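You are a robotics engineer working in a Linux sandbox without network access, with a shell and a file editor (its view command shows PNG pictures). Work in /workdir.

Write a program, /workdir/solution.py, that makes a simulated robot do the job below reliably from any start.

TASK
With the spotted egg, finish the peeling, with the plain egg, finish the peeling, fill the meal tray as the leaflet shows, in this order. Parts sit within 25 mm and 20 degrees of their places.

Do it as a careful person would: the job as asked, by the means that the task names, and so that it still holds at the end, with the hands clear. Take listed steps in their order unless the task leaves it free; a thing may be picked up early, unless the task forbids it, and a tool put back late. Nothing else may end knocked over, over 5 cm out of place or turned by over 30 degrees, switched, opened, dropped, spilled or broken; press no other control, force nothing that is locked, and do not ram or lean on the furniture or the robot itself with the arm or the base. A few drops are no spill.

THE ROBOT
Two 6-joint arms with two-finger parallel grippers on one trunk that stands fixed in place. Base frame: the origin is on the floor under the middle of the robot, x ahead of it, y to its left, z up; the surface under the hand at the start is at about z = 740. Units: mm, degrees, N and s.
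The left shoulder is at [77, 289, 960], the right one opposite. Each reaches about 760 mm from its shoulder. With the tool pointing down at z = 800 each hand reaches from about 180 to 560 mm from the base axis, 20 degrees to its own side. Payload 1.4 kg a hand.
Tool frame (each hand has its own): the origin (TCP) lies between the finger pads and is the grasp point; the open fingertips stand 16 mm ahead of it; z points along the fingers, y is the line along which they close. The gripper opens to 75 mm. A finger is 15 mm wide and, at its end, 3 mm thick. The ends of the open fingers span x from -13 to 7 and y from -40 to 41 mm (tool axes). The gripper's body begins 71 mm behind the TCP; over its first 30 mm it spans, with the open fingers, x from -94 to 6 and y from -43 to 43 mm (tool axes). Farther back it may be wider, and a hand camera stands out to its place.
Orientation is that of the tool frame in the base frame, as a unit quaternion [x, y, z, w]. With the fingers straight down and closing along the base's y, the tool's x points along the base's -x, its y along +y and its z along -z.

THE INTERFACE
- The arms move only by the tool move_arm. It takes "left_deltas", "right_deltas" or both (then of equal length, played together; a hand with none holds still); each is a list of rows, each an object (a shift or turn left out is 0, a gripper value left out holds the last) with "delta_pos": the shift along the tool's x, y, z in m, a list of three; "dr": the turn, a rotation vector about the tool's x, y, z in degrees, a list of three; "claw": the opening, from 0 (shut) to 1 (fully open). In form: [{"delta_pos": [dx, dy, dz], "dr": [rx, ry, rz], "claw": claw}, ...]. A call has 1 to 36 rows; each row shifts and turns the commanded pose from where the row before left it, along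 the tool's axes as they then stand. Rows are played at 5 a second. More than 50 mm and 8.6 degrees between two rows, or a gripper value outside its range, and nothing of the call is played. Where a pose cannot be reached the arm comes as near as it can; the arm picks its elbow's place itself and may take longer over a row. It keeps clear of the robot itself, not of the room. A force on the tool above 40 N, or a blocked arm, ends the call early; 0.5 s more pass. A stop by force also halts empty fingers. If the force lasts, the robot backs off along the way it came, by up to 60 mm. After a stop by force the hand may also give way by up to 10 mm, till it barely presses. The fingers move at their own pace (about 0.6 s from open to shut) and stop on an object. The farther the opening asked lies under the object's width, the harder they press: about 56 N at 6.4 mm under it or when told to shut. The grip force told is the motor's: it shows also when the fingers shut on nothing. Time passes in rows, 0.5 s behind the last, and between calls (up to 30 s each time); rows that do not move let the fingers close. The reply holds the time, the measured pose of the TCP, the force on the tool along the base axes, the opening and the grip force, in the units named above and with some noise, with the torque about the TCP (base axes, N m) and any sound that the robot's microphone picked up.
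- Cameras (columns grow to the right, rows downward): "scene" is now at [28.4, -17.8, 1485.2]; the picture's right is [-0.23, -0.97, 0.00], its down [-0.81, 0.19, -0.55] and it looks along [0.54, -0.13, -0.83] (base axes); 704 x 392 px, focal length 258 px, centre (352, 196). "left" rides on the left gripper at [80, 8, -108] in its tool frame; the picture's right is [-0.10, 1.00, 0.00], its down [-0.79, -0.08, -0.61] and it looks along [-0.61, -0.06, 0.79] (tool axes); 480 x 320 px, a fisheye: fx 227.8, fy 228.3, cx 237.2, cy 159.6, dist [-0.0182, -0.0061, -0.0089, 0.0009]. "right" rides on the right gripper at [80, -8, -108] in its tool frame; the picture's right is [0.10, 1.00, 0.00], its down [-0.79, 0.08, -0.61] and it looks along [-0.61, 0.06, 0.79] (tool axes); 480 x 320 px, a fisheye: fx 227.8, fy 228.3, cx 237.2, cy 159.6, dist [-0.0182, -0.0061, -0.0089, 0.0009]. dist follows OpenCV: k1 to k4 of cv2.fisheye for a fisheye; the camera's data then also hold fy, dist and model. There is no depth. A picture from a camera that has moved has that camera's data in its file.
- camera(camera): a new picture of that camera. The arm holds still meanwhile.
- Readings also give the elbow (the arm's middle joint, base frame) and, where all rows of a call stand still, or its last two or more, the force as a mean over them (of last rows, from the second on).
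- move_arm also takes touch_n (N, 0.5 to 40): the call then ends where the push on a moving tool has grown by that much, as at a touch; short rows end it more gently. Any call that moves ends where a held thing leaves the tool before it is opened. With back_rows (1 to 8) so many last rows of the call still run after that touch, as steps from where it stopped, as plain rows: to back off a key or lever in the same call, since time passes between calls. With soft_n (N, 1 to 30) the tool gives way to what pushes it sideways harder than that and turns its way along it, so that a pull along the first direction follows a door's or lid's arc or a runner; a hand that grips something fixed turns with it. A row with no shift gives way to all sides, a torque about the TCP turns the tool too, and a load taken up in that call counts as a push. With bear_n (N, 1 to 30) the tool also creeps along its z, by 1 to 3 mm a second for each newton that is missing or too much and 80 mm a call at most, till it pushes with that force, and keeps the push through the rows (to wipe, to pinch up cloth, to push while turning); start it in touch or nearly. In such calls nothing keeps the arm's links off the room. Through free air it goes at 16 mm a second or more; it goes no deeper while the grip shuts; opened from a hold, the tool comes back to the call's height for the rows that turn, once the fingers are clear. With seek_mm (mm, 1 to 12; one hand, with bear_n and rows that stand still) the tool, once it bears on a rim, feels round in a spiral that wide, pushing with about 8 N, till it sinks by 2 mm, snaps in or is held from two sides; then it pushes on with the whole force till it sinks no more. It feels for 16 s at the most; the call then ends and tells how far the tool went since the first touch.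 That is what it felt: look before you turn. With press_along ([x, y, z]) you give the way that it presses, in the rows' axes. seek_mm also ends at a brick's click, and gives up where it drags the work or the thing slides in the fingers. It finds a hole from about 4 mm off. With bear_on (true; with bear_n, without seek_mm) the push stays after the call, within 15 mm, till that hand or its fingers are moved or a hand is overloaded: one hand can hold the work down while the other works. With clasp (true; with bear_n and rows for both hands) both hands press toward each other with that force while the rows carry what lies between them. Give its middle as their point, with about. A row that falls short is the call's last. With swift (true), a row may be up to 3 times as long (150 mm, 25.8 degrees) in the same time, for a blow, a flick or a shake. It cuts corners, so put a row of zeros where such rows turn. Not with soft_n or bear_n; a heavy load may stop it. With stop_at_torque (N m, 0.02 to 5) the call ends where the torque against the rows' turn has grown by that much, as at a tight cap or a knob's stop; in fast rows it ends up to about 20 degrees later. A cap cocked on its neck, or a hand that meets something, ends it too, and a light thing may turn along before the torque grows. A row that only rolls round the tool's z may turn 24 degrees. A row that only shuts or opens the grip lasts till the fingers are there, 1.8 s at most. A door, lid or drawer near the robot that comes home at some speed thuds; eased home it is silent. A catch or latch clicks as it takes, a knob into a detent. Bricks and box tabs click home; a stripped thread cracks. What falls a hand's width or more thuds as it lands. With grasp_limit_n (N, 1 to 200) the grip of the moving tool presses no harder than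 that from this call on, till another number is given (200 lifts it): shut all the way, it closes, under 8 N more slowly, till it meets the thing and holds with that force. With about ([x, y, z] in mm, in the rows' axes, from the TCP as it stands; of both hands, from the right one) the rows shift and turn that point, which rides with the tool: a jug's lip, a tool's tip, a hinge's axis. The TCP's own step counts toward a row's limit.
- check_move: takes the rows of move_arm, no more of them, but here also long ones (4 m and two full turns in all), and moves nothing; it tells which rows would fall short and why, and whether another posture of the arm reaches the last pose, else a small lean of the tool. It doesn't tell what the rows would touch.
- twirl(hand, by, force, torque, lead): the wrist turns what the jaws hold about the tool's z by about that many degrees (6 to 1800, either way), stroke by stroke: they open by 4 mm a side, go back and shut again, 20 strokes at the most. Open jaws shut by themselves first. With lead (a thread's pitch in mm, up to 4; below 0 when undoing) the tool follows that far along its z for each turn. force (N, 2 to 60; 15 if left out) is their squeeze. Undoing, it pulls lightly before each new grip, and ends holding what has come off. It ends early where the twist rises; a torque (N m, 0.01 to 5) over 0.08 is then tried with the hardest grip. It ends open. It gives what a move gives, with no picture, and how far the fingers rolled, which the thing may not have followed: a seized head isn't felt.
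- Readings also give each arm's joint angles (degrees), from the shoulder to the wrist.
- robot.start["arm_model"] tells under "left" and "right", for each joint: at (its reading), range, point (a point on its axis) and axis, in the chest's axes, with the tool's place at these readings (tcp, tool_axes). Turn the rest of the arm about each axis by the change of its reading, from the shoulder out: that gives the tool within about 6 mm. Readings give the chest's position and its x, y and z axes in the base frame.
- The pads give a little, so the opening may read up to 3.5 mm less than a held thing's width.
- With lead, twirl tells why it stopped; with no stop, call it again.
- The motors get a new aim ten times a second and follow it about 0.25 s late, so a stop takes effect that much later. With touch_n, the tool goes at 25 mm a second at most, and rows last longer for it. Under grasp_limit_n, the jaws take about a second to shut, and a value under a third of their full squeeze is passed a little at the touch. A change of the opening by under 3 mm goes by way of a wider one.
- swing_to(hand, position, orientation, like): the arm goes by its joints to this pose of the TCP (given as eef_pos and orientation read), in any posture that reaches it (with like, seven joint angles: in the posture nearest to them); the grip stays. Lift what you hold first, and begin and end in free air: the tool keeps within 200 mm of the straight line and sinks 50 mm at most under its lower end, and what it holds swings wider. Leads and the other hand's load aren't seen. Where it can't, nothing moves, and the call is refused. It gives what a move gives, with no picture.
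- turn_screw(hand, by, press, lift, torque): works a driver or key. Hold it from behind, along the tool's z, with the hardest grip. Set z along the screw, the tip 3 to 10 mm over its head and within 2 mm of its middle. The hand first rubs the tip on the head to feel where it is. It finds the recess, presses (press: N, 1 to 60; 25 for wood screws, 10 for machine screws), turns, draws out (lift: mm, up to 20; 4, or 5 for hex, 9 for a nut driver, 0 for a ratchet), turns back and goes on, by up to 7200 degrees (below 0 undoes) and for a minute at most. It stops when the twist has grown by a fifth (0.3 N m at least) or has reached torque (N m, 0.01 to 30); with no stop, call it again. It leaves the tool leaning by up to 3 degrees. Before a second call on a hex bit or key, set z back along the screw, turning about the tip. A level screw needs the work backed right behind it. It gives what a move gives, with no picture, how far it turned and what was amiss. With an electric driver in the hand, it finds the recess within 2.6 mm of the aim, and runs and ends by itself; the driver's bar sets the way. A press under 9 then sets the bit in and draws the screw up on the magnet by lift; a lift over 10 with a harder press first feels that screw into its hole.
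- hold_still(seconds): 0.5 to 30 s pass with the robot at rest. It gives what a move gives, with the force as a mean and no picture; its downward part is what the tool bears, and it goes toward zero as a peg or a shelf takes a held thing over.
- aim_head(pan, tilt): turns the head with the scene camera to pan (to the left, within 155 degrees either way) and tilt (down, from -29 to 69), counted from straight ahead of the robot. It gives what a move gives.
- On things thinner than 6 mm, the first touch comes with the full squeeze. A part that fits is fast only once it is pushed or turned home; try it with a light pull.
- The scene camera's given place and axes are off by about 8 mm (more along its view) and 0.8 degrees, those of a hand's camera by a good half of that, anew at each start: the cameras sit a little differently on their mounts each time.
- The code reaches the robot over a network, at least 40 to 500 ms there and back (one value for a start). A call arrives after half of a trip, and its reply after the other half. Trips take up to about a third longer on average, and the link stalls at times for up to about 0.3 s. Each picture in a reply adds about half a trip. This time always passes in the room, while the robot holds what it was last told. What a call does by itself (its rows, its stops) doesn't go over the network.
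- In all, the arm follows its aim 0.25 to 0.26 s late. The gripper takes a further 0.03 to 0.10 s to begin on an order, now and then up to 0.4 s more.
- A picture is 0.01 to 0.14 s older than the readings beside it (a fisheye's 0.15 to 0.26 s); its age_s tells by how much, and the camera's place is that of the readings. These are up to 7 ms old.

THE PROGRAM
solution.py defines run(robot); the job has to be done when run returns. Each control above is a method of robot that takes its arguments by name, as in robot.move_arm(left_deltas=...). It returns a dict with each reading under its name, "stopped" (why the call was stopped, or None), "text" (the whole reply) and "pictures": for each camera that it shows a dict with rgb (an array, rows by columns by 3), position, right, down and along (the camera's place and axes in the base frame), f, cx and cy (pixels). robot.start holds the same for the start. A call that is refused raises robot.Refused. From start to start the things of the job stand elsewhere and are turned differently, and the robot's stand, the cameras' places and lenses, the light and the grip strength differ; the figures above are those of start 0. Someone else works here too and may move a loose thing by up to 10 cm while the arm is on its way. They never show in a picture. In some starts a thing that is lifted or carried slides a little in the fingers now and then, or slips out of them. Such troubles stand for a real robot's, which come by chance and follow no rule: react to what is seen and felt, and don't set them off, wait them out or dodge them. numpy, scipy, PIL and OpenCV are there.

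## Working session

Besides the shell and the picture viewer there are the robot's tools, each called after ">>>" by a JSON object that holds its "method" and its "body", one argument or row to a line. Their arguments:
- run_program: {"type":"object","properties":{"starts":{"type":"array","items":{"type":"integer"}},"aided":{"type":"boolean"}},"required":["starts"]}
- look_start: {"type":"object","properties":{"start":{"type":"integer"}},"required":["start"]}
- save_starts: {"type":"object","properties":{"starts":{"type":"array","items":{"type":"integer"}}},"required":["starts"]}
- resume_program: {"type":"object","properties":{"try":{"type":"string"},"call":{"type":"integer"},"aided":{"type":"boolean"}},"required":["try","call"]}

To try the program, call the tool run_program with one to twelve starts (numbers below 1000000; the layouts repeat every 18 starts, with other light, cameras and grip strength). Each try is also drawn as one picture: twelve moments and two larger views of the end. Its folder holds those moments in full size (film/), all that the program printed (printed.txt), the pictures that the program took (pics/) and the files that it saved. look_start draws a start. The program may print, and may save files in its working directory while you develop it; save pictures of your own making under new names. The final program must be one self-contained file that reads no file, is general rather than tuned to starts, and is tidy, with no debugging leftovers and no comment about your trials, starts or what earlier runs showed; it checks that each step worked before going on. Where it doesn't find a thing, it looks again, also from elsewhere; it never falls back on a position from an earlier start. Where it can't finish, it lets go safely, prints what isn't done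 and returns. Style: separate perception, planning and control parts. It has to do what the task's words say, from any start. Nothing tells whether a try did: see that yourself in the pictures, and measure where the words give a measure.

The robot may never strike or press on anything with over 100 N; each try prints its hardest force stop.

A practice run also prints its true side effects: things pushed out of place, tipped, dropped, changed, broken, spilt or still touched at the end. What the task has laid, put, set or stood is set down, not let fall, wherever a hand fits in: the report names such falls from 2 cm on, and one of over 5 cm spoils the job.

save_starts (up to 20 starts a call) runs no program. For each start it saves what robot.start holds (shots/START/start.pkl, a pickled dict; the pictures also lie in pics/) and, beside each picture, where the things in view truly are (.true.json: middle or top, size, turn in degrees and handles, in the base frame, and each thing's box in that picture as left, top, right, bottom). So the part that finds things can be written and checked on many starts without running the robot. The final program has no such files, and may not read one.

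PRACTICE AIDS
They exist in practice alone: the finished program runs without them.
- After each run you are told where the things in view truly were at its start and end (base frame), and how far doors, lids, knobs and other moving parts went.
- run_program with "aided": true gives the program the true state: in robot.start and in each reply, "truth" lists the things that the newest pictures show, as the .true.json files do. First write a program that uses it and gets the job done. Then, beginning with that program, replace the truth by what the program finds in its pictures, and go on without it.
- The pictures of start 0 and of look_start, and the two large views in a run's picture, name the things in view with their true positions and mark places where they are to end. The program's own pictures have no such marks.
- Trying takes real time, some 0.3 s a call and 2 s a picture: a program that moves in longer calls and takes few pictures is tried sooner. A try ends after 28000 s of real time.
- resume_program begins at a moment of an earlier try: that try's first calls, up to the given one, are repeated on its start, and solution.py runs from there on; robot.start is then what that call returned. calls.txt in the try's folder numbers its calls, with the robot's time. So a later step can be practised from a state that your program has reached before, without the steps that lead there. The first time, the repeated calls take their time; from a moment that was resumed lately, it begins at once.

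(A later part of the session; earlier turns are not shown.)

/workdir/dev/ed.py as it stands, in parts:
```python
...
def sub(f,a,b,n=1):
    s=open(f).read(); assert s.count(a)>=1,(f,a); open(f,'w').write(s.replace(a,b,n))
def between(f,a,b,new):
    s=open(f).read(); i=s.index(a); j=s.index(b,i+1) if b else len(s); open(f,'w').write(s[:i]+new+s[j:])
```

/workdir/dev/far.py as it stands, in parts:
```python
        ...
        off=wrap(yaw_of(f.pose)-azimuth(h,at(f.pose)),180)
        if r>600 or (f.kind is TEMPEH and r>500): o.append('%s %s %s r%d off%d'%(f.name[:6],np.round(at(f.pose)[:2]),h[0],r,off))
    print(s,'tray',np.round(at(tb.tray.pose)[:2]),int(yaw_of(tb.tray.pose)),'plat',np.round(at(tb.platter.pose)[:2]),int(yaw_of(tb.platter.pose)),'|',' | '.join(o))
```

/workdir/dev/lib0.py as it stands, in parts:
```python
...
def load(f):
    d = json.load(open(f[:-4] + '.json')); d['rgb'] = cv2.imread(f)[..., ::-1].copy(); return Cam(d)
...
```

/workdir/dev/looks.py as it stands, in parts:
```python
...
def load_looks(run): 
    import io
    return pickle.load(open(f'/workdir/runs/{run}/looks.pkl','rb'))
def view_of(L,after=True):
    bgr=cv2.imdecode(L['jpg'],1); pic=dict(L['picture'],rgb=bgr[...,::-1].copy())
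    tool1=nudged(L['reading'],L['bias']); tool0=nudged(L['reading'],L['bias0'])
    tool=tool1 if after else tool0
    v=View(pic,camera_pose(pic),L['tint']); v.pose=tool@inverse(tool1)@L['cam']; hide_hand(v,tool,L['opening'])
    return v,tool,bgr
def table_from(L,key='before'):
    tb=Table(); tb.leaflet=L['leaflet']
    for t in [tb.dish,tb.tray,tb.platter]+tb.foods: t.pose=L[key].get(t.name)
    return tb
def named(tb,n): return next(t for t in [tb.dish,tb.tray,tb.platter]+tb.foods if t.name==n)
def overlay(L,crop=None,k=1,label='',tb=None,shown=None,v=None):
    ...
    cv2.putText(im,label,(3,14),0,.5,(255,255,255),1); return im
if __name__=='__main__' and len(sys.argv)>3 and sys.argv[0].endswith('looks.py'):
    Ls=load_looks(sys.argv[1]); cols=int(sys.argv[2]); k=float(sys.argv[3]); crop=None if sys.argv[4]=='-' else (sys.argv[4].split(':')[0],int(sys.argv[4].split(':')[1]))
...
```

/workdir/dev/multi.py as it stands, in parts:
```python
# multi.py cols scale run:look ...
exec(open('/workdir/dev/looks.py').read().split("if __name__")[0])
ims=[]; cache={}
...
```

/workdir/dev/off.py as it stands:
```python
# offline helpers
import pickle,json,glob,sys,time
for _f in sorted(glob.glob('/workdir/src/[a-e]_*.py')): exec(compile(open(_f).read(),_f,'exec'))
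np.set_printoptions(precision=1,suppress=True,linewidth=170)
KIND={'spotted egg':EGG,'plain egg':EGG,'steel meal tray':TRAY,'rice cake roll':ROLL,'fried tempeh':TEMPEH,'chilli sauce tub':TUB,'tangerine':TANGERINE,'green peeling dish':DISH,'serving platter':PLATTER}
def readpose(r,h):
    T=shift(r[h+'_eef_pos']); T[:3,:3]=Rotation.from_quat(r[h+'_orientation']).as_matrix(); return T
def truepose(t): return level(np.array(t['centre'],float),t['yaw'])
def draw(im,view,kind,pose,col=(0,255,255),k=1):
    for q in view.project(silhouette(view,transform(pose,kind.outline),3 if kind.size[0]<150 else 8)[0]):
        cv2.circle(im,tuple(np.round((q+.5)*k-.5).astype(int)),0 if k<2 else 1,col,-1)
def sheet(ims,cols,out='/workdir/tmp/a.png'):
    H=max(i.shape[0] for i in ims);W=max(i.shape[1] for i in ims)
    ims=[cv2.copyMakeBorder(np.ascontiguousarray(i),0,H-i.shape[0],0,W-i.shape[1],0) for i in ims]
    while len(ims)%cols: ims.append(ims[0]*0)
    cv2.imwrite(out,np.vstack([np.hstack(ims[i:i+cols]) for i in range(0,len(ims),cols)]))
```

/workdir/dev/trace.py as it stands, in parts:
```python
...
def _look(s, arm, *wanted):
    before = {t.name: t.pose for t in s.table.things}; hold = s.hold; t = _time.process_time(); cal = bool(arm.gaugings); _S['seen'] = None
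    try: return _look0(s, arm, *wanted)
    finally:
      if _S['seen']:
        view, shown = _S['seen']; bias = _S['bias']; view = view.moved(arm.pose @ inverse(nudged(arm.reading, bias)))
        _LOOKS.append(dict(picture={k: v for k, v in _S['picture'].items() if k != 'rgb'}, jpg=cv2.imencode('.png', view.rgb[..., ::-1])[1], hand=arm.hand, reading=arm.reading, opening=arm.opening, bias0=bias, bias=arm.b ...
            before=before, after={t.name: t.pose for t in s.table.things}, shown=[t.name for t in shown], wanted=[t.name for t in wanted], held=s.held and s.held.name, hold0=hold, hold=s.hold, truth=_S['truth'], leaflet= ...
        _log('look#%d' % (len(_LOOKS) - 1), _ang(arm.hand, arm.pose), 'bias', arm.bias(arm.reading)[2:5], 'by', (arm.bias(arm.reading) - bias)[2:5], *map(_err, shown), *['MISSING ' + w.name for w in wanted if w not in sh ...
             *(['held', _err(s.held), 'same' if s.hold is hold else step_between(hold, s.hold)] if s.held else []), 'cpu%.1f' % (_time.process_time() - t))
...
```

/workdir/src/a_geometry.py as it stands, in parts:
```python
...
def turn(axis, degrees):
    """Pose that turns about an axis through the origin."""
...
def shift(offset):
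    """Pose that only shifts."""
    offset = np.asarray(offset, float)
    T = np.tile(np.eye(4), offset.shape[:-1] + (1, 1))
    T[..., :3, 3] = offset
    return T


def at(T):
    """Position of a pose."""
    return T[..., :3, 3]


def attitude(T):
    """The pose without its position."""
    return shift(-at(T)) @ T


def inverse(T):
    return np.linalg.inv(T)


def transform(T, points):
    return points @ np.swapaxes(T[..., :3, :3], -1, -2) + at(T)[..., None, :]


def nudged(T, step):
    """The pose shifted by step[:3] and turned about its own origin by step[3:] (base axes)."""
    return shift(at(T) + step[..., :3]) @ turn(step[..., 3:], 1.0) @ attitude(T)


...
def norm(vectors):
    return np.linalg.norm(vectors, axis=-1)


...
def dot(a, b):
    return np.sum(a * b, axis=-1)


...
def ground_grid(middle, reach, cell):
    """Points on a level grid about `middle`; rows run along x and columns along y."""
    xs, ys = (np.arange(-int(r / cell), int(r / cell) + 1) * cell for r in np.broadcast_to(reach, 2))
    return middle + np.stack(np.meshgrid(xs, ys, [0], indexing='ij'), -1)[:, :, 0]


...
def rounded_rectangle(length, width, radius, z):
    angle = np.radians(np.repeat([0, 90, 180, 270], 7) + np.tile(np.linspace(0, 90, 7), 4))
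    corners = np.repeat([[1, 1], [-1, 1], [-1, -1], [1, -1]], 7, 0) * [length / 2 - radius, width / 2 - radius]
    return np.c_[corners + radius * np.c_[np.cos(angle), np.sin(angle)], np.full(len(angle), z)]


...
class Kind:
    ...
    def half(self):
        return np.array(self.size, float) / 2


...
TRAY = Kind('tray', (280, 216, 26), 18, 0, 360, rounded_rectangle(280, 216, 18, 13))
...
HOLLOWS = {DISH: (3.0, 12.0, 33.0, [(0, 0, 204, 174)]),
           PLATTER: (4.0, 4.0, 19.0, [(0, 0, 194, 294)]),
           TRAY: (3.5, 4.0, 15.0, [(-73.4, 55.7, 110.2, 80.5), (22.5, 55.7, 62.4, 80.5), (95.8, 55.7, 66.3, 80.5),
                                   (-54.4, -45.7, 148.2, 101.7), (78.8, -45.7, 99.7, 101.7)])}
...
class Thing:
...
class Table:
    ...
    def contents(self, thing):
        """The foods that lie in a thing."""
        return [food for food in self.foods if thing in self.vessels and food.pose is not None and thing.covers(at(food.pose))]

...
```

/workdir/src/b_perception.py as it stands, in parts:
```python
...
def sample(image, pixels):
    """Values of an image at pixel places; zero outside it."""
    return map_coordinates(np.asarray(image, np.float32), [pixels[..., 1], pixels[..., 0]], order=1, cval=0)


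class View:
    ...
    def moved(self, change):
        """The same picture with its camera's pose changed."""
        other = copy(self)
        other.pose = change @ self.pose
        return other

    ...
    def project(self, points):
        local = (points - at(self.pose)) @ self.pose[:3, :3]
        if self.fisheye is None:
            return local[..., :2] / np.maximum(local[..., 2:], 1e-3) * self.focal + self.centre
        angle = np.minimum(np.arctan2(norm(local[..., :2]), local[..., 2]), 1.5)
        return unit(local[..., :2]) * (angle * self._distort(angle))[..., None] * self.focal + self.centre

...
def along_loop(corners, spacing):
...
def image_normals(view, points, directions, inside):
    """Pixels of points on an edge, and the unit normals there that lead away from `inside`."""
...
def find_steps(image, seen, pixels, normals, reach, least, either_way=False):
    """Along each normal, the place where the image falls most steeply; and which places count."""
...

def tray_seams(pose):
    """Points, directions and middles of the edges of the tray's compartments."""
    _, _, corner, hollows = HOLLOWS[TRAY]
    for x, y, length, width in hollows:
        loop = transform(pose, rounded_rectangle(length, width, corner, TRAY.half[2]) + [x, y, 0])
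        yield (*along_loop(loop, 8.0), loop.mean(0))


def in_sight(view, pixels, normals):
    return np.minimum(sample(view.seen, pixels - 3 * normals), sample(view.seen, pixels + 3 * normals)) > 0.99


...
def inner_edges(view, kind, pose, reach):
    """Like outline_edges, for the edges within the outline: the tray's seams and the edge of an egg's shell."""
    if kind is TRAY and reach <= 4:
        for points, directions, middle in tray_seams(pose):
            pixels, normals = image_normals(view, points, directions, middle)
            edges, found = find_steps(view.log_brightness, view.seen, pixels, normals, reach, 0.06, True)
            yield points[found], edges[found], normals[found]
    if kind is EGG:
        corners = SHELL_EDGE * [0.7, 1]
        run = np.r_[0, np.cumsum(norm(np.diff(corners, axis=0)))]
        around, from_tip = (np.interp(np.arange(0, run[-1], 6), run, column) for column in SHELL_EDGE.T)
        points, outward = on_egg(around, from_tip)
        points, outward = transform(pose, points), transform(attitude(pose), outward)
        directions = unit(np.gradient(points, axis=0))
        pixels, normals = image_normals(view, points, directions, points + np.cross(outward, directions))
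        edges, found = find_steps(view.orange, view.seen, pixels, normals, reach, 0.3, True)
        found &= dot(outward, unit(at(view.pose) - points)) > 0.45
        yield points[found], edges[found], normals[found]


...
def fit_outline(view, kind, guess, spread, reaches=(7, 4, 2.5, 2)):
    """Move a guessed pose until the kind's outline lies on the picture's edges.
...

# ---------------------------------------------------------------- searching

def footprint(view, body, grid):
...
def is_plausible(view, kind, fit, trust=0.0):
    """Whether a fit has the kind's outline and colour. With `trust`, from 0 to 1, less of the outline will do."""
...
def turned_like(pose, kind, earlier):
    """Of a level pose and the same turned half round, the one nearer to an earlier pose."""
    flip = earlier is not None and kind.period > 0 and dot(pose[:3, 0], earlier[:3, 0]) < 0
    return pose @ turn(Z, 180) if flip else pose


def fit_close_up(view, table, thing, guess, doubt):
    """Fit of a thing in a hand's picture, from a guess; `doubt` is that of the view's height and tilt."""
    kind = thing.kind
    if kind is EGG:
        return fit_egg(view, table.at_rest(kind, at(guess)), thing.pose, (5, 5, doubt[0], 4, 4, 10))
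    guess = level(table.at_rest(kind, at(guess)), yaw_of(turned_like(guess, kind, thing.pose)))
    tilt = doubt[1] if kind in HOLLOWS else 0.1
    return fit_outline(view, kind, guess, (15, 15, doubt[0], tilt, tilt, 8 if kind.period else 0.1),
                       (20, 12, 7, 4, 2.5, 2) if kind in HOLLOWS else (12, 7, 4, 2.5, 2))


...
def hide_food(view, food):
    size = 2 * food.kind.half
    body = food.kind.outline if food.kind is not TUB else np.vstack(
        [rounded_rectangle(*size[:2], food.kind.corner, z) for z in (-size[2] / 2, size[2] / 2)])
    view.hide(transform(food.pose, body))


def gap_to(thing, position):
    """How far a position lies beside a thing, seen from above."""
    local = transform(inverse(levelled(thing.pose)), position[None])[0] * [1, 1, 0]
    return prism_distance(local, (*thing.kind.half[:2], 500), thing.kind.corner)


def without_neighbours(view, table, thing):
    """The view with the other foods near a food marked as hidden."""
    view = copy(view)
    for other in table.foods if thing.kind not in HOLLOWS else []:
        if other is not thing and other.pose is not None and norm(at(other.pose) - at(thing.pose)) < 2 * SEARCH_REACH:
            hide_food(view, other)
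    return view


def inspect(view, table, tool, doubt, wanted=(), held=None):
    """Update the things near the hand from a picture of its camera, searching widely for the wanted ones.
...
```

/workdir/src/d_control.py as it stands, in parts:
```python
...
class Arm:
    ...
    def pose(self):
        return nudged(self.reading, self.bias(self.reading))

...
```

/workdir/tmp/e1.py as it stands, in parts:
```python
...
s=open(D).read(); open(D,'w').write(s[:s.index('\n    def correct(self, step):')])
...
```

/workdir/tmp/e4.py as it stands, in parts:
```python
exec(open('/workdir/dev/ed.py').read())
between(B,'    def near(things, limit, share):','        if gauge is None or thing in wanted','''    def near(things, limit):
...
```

View /workdir/tmp/a.png

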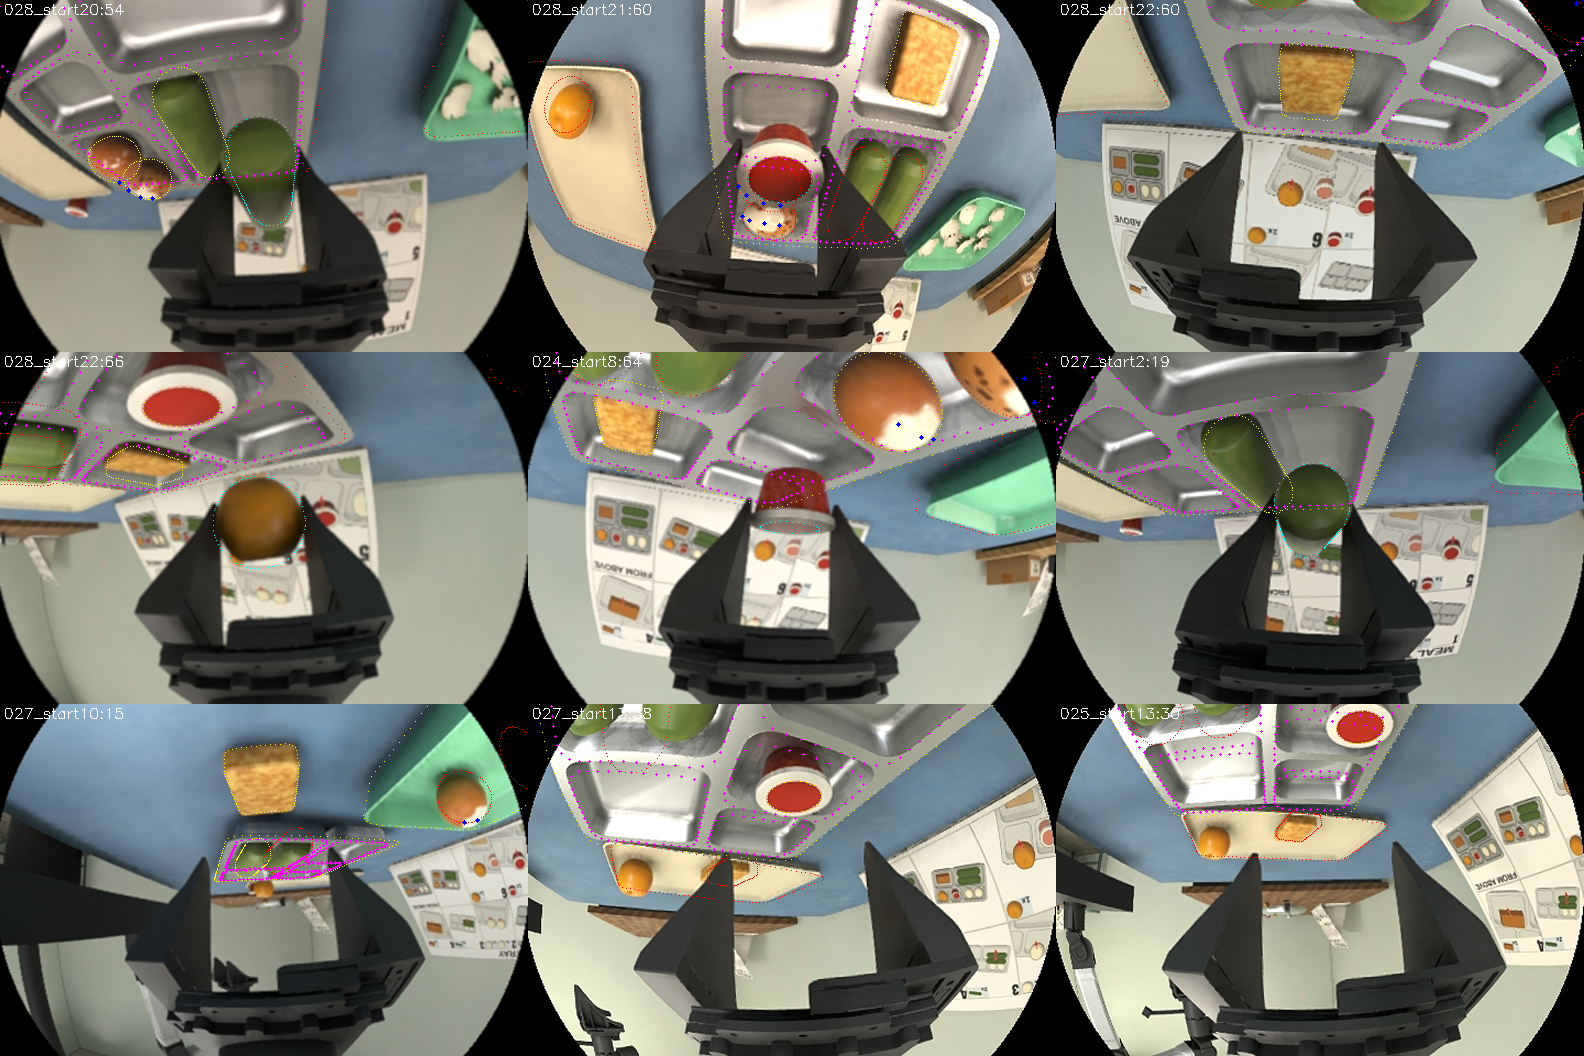

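```bash
cd /workdir && cp -r src tmp/src_028 && cat > dev/traybench.py <<'EOF'
# replays inspect on looks near the tray; error of foods in the tray's frame against the truth
exec(open('/workdir/dev/looks.py').read().split("if __name__")[0])
import os
RUNS=[r for r in sorted(os.listdir('/workdir/runs')) if r[:3] in ('024','025','027','028')]
def cases(part=0,parts=1):
    for run in RUNS[part::parts]:
        for i,L in enumerate(load_looks(run)):
            if L['truth'] and L['before'].get('tray') is not None and gap_to(Thing('',TRAY,L['before']['tray']),at(L['reading']))<110: yield run,i,L
def replay(L):
    v,tool,_=view_of(L,False); tb=table_from(L); held=named(tb,L['held']) if L['held'] else None
    if held: held.pose=tool@L['hold']; hide_food(v,held)
    shown,err=inspect(v,tb,tool,(4,2) if L['calibrated'] else (8,3),[named(tb,n) for n in L['wanted']],held)
    return tb,shown,err
def score(L,tb,shown):
    t=[t for t in L['truth'] if KIND.get(t['name']) is TRAY]
    if tb.tray not in shown or not t: return None,None
    Tt=turned_like(truepose(t[0]),TRAY,tb.tray.pose); errs=[]
    for th in tb.contents(tb.tray):
        c=[u for u in L['truth'] if KIND.get(u['name']) is th.kind]
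        if th not in shown or not c: continue
        u=min(c,key=lambda u:norm(u['centre']-at(th.pose)))
        errs.append(norm(transform(inverse(tb.tray.pose),at(th.pose)[None])[0][:2]-transform(inverse(Tt),np.array([u['centre']]))[0][:2]))
    p=at(L['reading'])*[1,1,0]+[0,0,753]
    return (min(errs) if errs else None), norm(transform(tb.tray.pose@inverse(Tt),p[None])[0]-p)
if __name__=='__main__' and sys.argv[0].endswith('traybench.py'):
    out={}; t0=time.time()
    for run,i,L in cases(int(sys.argv[2]),2):
        tb,shown,err=replay(L); out[run,i]=(tb.tray in shown,'tray' in L['wanted'],*score(L,tb,shown),err,tb.tray.pose,[t.name for t in shown])
    pickle.dump((out,time.time()-t0),open('/workdir/tmp/tray_%s_%s.pkl'%(sys.argv[1],sys.argv[2]),'wb'))
EOF
cat > dev/traybench.sh <<'EOF'
#!/bin/sh
export OMP_NUM_THREADS=1
python3 dev/traybench.py $1 0 & python3 dev/traybench.py $1 1; wait
python3 - $1 <<'PY'
import pickle,sys,numpy as np
R={};T=0
for k in (0,1):
    r,t=pickle.load(open('/workdir/tmp/tray_%s_%d.pkl'%(sys.argv[1],k),'rb')); R.update(r); T+=t
e=[v[2] for v in R.values() if v[2] is not None]; a=[v[3] for v in R.values() if v[3] is not None]
print(len(R),'looks',sum(v[0] for v in R.values()),'shown; rel',len(e),np.percentile(e,[50,90,97,99]).round(1),'abs',np.percentile(a,[50,90,97,99]).round(1),'t %.2f'%(T/len(R)))
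print('missed',[k for k,v in R.items() if v[1] and not v[0]])
print('bad',' '.join('%s:%d(%.0f/%.0f)'%(*k,v[2] or 0,v[3]) for k,v in R.items() if v[0] and v[3] is not None and ((v[2] or 0)>5 or v[3]>14)))
PY
EOF
chmod +x dev/traybench.sh; time dev/traybench.sh old
```

```text
432 looks 335 shown; rel 185 [ 1.2  3.4  9.3 12.4] abs [ 4.2  8.3 10.8 12.5] t 0.63
missed [('028_start20', 54), ('028_start22', 66)]
bad 025_start10:21(10/4) 027_start13:38(9/11) 027_start2:11(0/15) 027_start2:19(8/2) 028_start20:46(7/2) 028_start20:57(5/1) 028_start20:63(5/3) 028_start22:60(10/3) 024_start8:58(10/8) 024_start8:72(4/16) 024_start8:73(6/12) 024_start8:75(7/9) 025_start13:30(24/25) 027_start10:15(44/1) 028_start21:60(9/8) 028_start21:61(9/9)
real	2m39.624s
user	4m17.730s
sys	0m6.596s
```

```bash
cd /workdir && cat > tmp/e1.py <<'EOF'
exec(open('/workdir/dev/ed.py').read())
# ---- tray seams
between(B,'def tray_seams(pose):','def in_sight(','''def tray_seams():
    """Points, directions and middles of the edges of the tray's compartments (its own frame)."""
    _, _, corner, hollows = HOLLOWS[TRAY]
    loops = [rounded_rectangle(length, width, corner, TRAY.half[2]) + [x, y, 0] for x, y, length, width in hollows]
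    seams = [(*along_loop(loop, 8.0), loop.mean(0)) for loop in loops]
    return np.concatenate([np.broadcast_arrays(*seam) for seam in seams], 1)


TRAY_SEAMS = tray_seams()


def seams_in_view(view, pose):
    """Points on the tray's seams, their pixels and the normals there."""
    points, directions, middles = TRAY_SEAMS
    points = transform(pose, points)
    return points, *image_normals(view, points, transform(attitude(pose), directions), transform(pose, middles))


''')
sub(B,'''        for points, directions, middle in tray_seams(pose):
            pixels, normals = image_normals(view, points, directions, middle)
            edges, found = find_steps(view.log_brightness, view.seen, pixels, normals, reach, 0.06, True)
            yield points[found], edges[found], normals[found]
''','''        points, pixels, normals = seams_in_view(view, pose)
        edges, found = find_steps(view.log_brightness, view.seen, pixels, normals, reach, 0.06, True)
        yield points[found], edges[found], normals[found]
''')
sub(B,'''# ---------------------------------------------------------------- searching
''','''def seam_strength(view, pose, offsets):
    """How sharply the picture changes across the tray's seams, for each offset from a pose."""
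    points, _, normals = seams_in_view(view, pose)
    pixels = view.project(points + offsets[:, None])
    sides = pixels + np.array([1.2, -1.2])[:, None, None, None] * normals
    steps = abs(np.subtract(*sample(view.log_brightness, sides))).clip(max=0.25)
    return dot(steps - 0.05, sample(view.seen, sides).min(0))


def slide_onto_seams(view, fit, spread):
    """The tray's fit, moved to where its seams show best; a part of the outline leaves it free to slide."""
    offsets = ground_grid(np.zeros(3), 24, 1.5).reshape(-1, 3)
    strength, fits = seam_strength(view, fit.pose, offsets), [fit]
    for _ in range(3):
        best = offsets[strength.argmax()]
        fits.append(fit_outline(view, TRAY, shift(best) @ fit.pose, spread, (4, 2.5, 2)))
        strength[norm(offsets - best) < 6] = -np.inf
    return max(fits, key=lambda fit: seam_strength(view, fit.pose, np.zeros((1, 3)))[0] * fit.agreeing)


# ---------------------------------------------------------------- searching
''')
sub(B,'''    return fit_outline(view, kind, guess, (15, 15, doubt[0], tilt, tilt, 8 if kind.period else 0.1),
                       (20, 12, 7, 4, 2.5, 2) if kind in HOLLOWS else (12, 7, 4, 2.5, 2))
''','''    spread = (15, 15, doubt[0], tilt, tilt, 8 if kind.period else 0.1)
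    fit = fit_outline(view, kind, guess, spread, (20, 12, 7, 4, 2.5, 2) if kind in HOLLOWS else (12, 7, 4, 2.5, 2))
    return slide_onto_seams(view, fit, spread) if kind is TRAY else fit
''')
sub(B,'''    """The view with the other foods near a food marked as hidden."""
    view = copy(view)
    for other in table.foods if thing.kind not in HOLLOWS else []:
''','''    """The view with the other foods near a thing marked as hidden."""
    view = copy(view)
    for other in table.foods:
''')
EOF
cat dev/ed.py; python3 tmp/e1.py && time dev/traybench.sh a
```

```text
A,B,C,D,E=['/workdir/src/'+n for n in ('a_geometry.py','b_perception.py','c_planning.py','d_control.py','e_job.py')]
def sub(f,a,b,n=1):
    s=open(f).read(); assert s.count(a)>=1,(f,a); open(f,'w').write(s.replace(a,b,n))
def between(f,a,b,new):
    s=open(f).read(); i=s.index(a); j=s.index(b,i+1) if b else len(s); open(f,'w').write(s[:i]+new+s[j:])
432 looks 331 shown; rel 188 [ 1.2  2.9  8.4 23.8] abs [ 4.1  7.8  9.8 14.1] t 0.91
missed [('028_start20', 54), ('028_start20', 63), ('028_start22', 66), ('024_start13', 36), ('025_start17', 3)]
bad 025_start10:21(10/4) 027_start13:33(0/14) 027_start13:36(6/3) 027_start2:11(0/349) 027_start2:19(7/2) 028_start20:46(6/2) 028_start20:55(29/3) 028_start22:60(10/3) 028_start22:62(23/24) 024_start8:58(10/8) 024_start8:72(5/17) 024_start8:73(8/14) 027_start10:15(46/2)
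real	3m58.485s
user	6m18.743s
sys	0m8.483s
```

```bash
cd /workdir && cat > dev/trayshow.py <<'EOF'
exec(open('/workdir/dev/traybench.py').read().split("if __name__")[0])
ims=[]; cache={}
for a in sys.argv[3:]:
    run,i=a.split(':')
    if run not in cache: cache={run:load_looks(run)}
    L=cache[run][int(i)]; k=float(sys.argv[2]); tb,shown,err=replay(L)
    v,tool,bgr=view_of(L,False); v=v.moved(nudged(tool,err)@inverse(tool))
    im=overlay(L,None,k,'%s %s %s'%(a,score(L,tb,shown)[0] and round(score(L,tb,shown)[0]),err[2:5]),tb,[t.name for t in shown],v)
    for q in seams_in_view(v,tb.tray.pose)[1]: cv2.circle(im,tuple(np.round((q+.5)*k-.5).astype(int)),1,(255,0,255),-1)
    ims.append(im[:int(230*k)])
sheet(ims,int(sys.argv[1]))
EOF
python3 dev/trayshow.py 2 1.6 025_start10:21 028_start22:60 027_start2:19 024_start8:58 028_start22:62 028_start20:55
```

```text
Traceback (most recent call last):
  File "/workdir/dev/trayshow.py", line 1, in <module>
    exec(open('/workdir/dev/traybench.py').read().split("if __name__")[0])
    ~~~~^^^^^^^^^^^^^^^^^^^^^^^^^^^^^^^^^^^^^^^^^^^^^^^^^^^^^^^^^^^^^^^^^^
  File "<string>", line 2
    exec(open('/workdir/dev/looks.py').read().split("
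                                                    ^
SyntaxError: unterminated string literal (detected at line 2)
```

View /workdir/tmp/a.png

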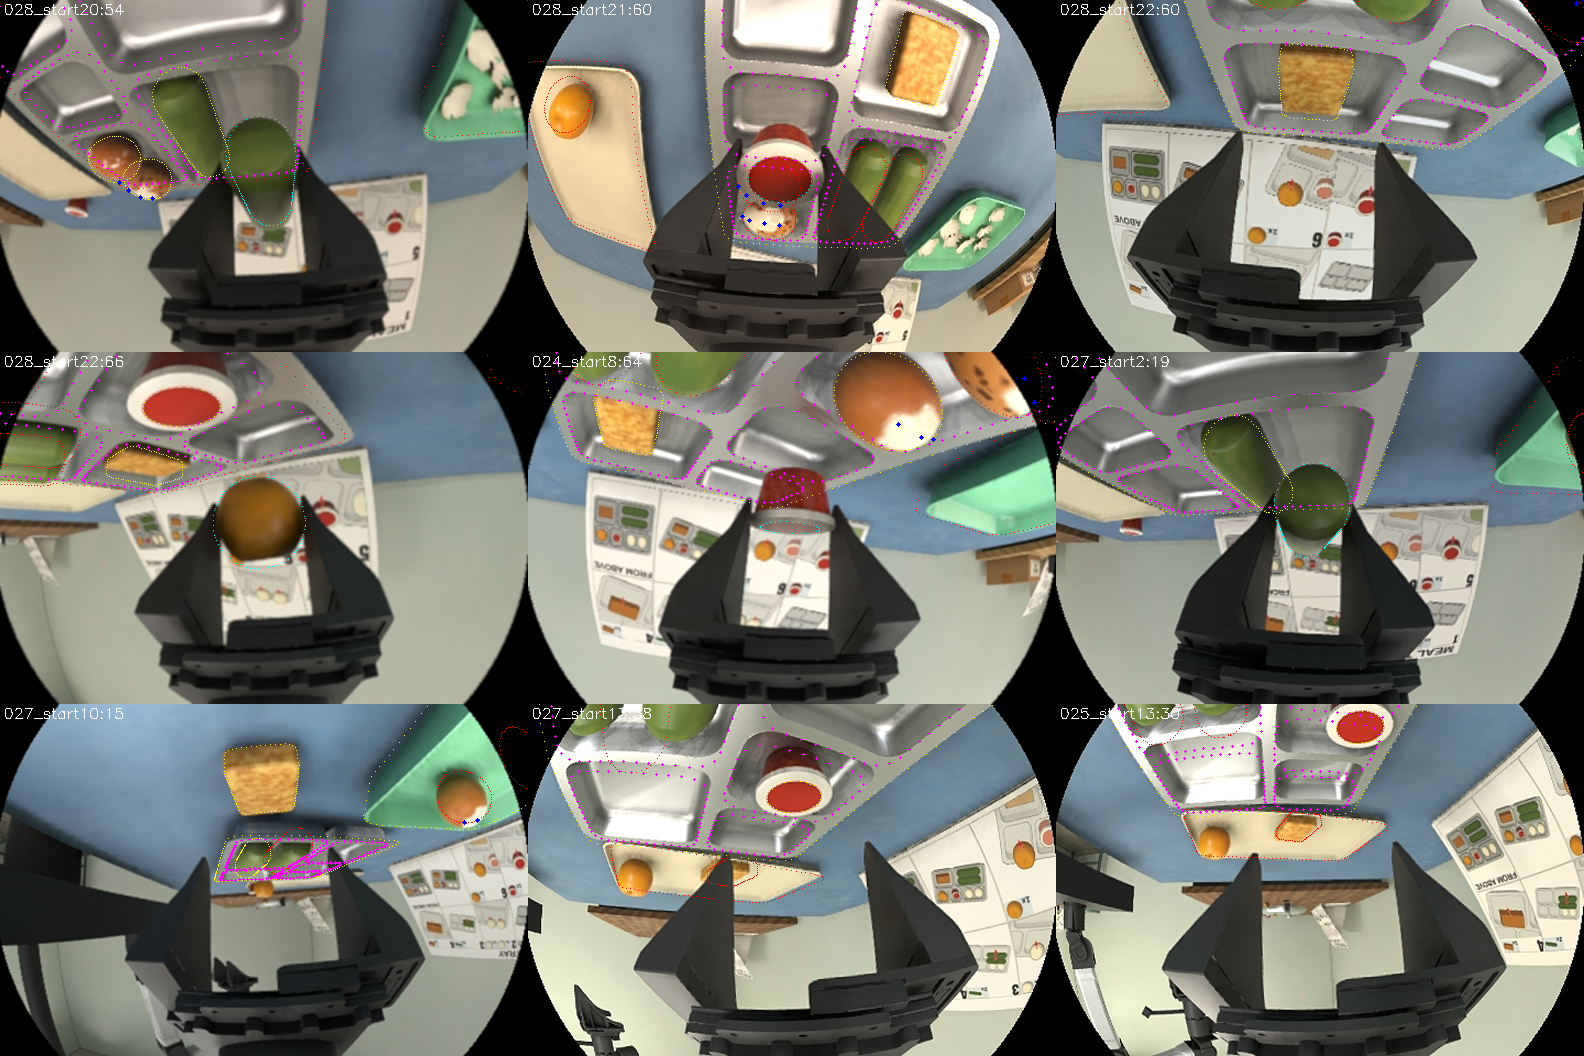

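```bash
cd /workdir && sed -i '1s/.*/exec(open("\/workdir\/dev\/traybench.py").read().rsplit("if __name__",1)[0])/' dev/trayshow.py && python3 dev/trayshow.py 2 1.6 025_start10:21 028_start22:60 027_start2:19 024_start8:58 028_start22:62 028_start20:55 && echo ok
```

```text
ok
```

View /workdir/tmp/a.png

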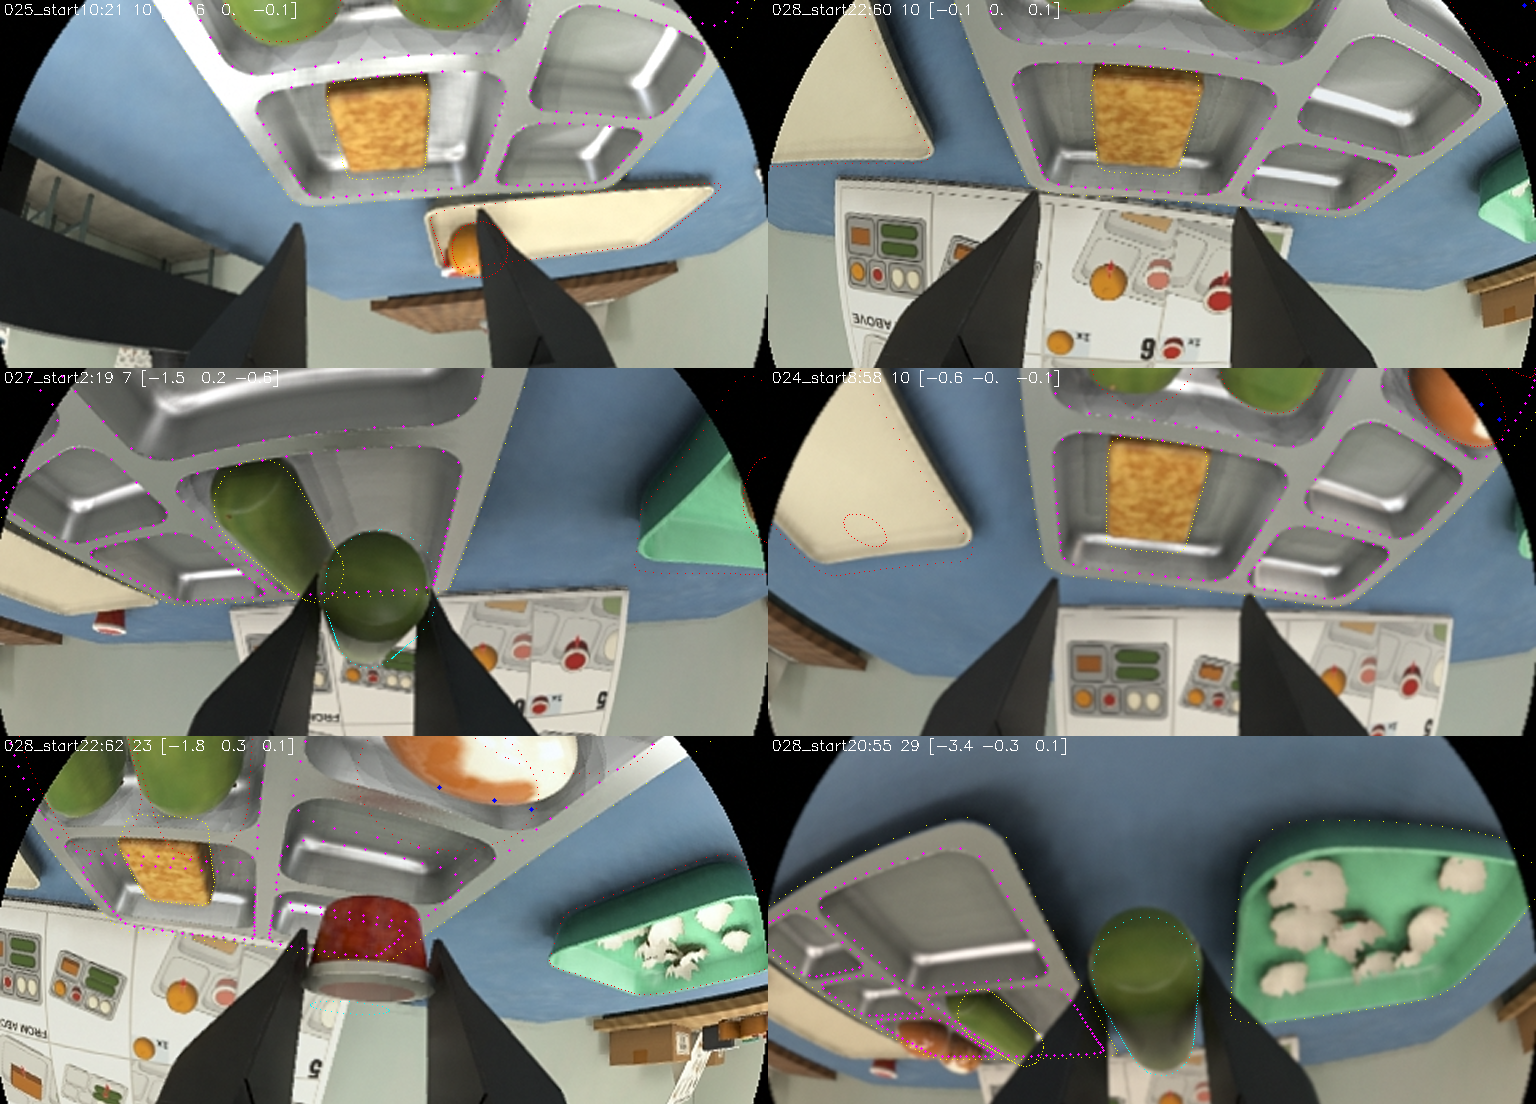

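```bash
cd /workdir && cat > tmp/e2.py <<'EOF'
exec(open('/workdir/dev/ed.py').read())
between(B,'def seam_strength(','# ---------------------------------------------------------------- searching','''def seam_strength(view, pose, offsets=np.zeros((1, 3))):
    """How sharply the picture changes across the tray's seams, for each offset from a pose."""
    points, _, normals = seams_in_view(view, pose)
    sides = view.project(points + offsets[:, None]) + np.array([1.2, -1.2])[:, None, None, None] * normals
    steps, seen = abs(np.subtract(*sample(view.log_brightness, sides))), sample(view.seen, sides).min(0)
    return dot(steps.clip(max=0.2), seen) / (seen.sum(-1) + 10)


def fits_by_seams(view, guess, spread):
    """Fits of the tray from the places near a guess where its seams show best. A part of its outline leaves it free to slide."""
    offsets = ground_grid(np.zeros(3), 16, 1.6).reshape(-1, 3)
    strength = seam_strength(view, guess, offsets)
    for _ in range(3):
        best = offsets[strength.argmax()]
        yield fit_outline(view, TRAY, shift(best) @ guess, spread, (4, 4, 2.5, 2))
        strength[norm(offsets - best) < 6] = 0


''')
sub(B,'''    return slide_onto_seams(view, fit, spread) if kind is TRAY else fit
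''','''    if kind is not TRAY:
        return fit
    return max(fit, *fits_by_seams(view, guess, spread), key=lambda fit: seam_strength(view, fit.pose)[0] * (1 + fit.agreeing))
''')
EOF
python3 tmp/e2.py && cat > tmp/t1.py <<'EOF'
exec(open("/workdir/dev/traybench.py").read().rsplit("if __name__",1)[0])
rng=np.random.default_rng(0); out=[]
for run,i,L in cases(int(sys.argv[1]),2):
    v,tool,_=view_of(L,False); tb=table_from(L); held=named(tb,L['held']) if L['held'] else None
    if held: held.pose=tool@L['hold']; hide_food(v,held)
    t=[t for t in L['truth'] if KIND.get(t['name']) is TRAY]
    if not t or gap_to(tb.tray,at(tool))>30: continue
    Tt=turned_like(truepose(t[0]),TRAY,tb.tray.pose); p=at(L['reading'])*[1,1,0]+[0,0,753]
    al=without_neighbours(v,tb,tb.tray)
    for mode in (0,1):
        if mode and rng.random()<.5: continue
        G=tb.tray.pose if not mode else shift(turn(Z,rng.uniform(0,360))[:3,0]*rng.uniform(35,100))@tb.tray.pose
        f=fit_close_up(al,tb,tb.tray,G,(4,2))
        px=seams_in_view(al,f.pose)[1]
        out.append((run,i,mode,norm(transform(f.pose@inverse(Tt),p[None])[0]-p),f.agreeing,f.visible,seam_strength(al,f.pose)[0],sample(al.seen,px).mean(),is_plausible(al,TRAY,f),norm(at(f.pose)-at(G))))
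pickle.dump(out,open('/workdir/tmp/t1_%s.pkl'%sys.argv[1],'wb'))
EOF
export OMP_NUM_THREADS=1; time (python3 tmp/t1.py 0 & python3 tmp/t1.py 1; wait); cat > tmp/t2.py <<'EOF'
import pickle,numpy as np
np.set_printoptions(precision=2,suppress=True,linewidth=170)
o=sum((pickle.load(open('/workdir/tmp/t1_%d.pkl'%k,'rb')) for k in (0,1)),[]); R=np.array([x[2:] for x in o],float)
good=R[:,1]<16
for n,m in (('good',good),('bad',~good)):
    print(n,m.sum(),'plausible',R[m,6].sum())
    for j,c in enumerate(('agree','vis','seam','seamvis')): print('  ',c,np.percentile(R[m,2+j],[0,1,5,50,95,99,100]))
for x in o:
    if (x[3]<16)!=x[8] or (x[2]==0 and x[3]>13): print(x[0],x[1],np.array(x[2:],float))
EOF
python3 tmp/t2.py
```

```text
good 303 plausible 288.0
   agree [0.29 0.53 0.77 1.   1.   1.   1.  ]
   vis [0.19 0.22 0.34 0.47 0.73 0.78 0.81]
   seam [0.08 0.09 0.12 0.16 0.18 0.18 0.19]
   seamvis [0.22 0.26 0.34 0.55 0.84 0.88 0.92]
bad 161 plausible 27.0
   agree [0.   0.   0.   0.27 0.81 0.98 1.  ]
   vis [0.04 0.1  0.25 0.42 0.72 0.81 0.88]
   seam [0.03 0.03 0.04 0.07 0.11 0.13 0.14]
   seamvis [0.11 0.12 0.23 0.47 0.81 0.92 0.96]
024_start0 8 [ 1.   90.65  0.7   0.42  0.07  0.45  1.   26.76]
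024_start0 20 [ 1.   26.68  0.91  0.53  0.1   0.48  1.   42.56]
024_start0 29 [ 1.   68.78  0.78  0.41  0.11  0.63  1.   18.11]
024_start14 11 [ 1.   34.98  0.64  0.69  0.09  0.89  1.   20.12]
024_start14 47 [ 1.   77.44  0.64  0.4   0.14  0.37  1.   16.  ]
027_start1 7 [ 1.   46.64  0.85  0.43  0.09  0.59  1.   19.31]
027_start13 3 [ 1.   74.83  0.8   0.45  0.13  0.52  1.   19.01]
027_start13 34 [ 0.   16.44  0.64  0.53  0.11  0.57  1.   15.54]
027_start2 20 [ 1.   42.49  0.88  0.31  0.05  0.49  1.   22.33]
028_start20 39 [ 1.    3.44  0.49  0.49  0.1   0.55  0.   32.3 ]
028_start20 42 [ 1.   38.72  0.73  0.51  0.08  0.69  1.   20.24]
028_start20 46 [ 1.   63.74  0.84  0.36  0.11  0.38  1.   36.35]
028_start20 54 [0.   1.71 0.8  0.22 0.14 0.51 0.   3.66]
028_start20 63 [0.   2.74 0.8  0.21 0.14 0.49 0.   5.06]
028_start20 80 [ 1.   19.59  0.66  0.31  0.07  0.33  1.   25.09]
028_start20 91 [0.   2.53 0.98 0.29 0.13 0.33 0.   0.97]
028_start20 101 [ 1.   58.11  0.64  0.51  0.12  0.41  1.   45.22]
028_start22 37 [ 1.   63.8   0.67  0.48  0.1   0.52  1.   32.68]
028_start22 46 [ 1.   12.71  0.44  0.57  0.09  0.53  0.   28.84]
028_start22 51 [ 1.   72.25  0.62  0.44  0.1   0.51  1.   17.21]
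028_start22 55 [ 1.   74.97  0.8   0.34  0.13  0.41  1.   27.04]
028_start22 66 [0.   7.04 0.52 0.45 0.13 0.5  0.   6.77]
028_start22 75 [ 1.   50.01  0.63  0.39  0.09  0.38  1.   13.22]
028_start22 81 [ 1.   55.89  0.81  0.48  0.07  0.35  1.   15.26]
028_start22 82 [ 1.   60.56  0.69  0.43  0.09  0.23  1.   35.29]
028_start22 92 [0.   3.04 1.   0.22 0.14 0.24 0.   1.17]
028_start22 97 [ 1.   13.84  0.29  0.77  0.08  0.52  0.   44.49]
024_start13 36 [0.   7.64 1.   0.27 0.14 0.43 0.   2.8 ]
024_start13 36 [ 1.   65.9   0.71  0.34  0.09  0.4   1.   19.83]
024_start8 64 [ 0.   14.22  0.75  0.42  0.13  0.51  1.    9.01]
024_start8 73 [ 0.   14.72  0.66  0.73  0.1   0.49  1.   12.06]
024_start8 73 [ 1.   63.86  0.66  0.42  0.11  0.47  1.   17.22]
025_start13 31 [ 0.   26.34  0.55  0.46  0.08  0.45  0.    5.36]
025_start13 32 [0.   6.89 1.   0.27 0.15 0.5  0.   7.4 ]
025_start13 33 [0.   4.54 1.   0.19 0.15 0.5  0.   6.05]
025_start17 3 [ 0.   12.52  0.98  0.3   0.18  0.49  0.   13.37]
025_start17 9 [ 0.   38.16  0.    0.2   0.07  0.35  0.   21.73]
025_start17 15 [ 0.   53.28  0.24  0.66  0.06  0.83  0.   13.93]
025_start17 16 [ 0.   13.13  0.98  0.61  0.17  0.77  1.   16.62]
027_start10 4 [ 1.   63.75  1.    0.32  0.1   0.58  1.   24.96]
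027_start17 10 [0.   8.54 1.   0.23 0.17 0.43 0.   5.81]
027_start17 12 [ 0.   10.06  1.    0.24  0.16  0.37  0.   10.04]
027_start17 14 [ 0.   10.12  1.    0.24  0.16  0.4   0.   10.25]
028_start21 46 [ 1.   60.39  0.79  0.34  0.1   0.27  1.   18.  ]
028_start21 68 [ 1.   42.24  0.69  0.57  0.07  0.35  1.   27.3 ]
028_start23 36 [ 1.   30.49  0.63  0.36  0.11  0.31  1.   16.79]
028_start23 58 [ 1.   76.91  0.66  0.39  0.09  0.5   1.    8.75]
028_start23 63 [ 1.   75.62  0.87  0.36  0.12  0.47  1.   18.01]
real	2m22.140s
user	3m47.617s
sys	0m0.939s
```

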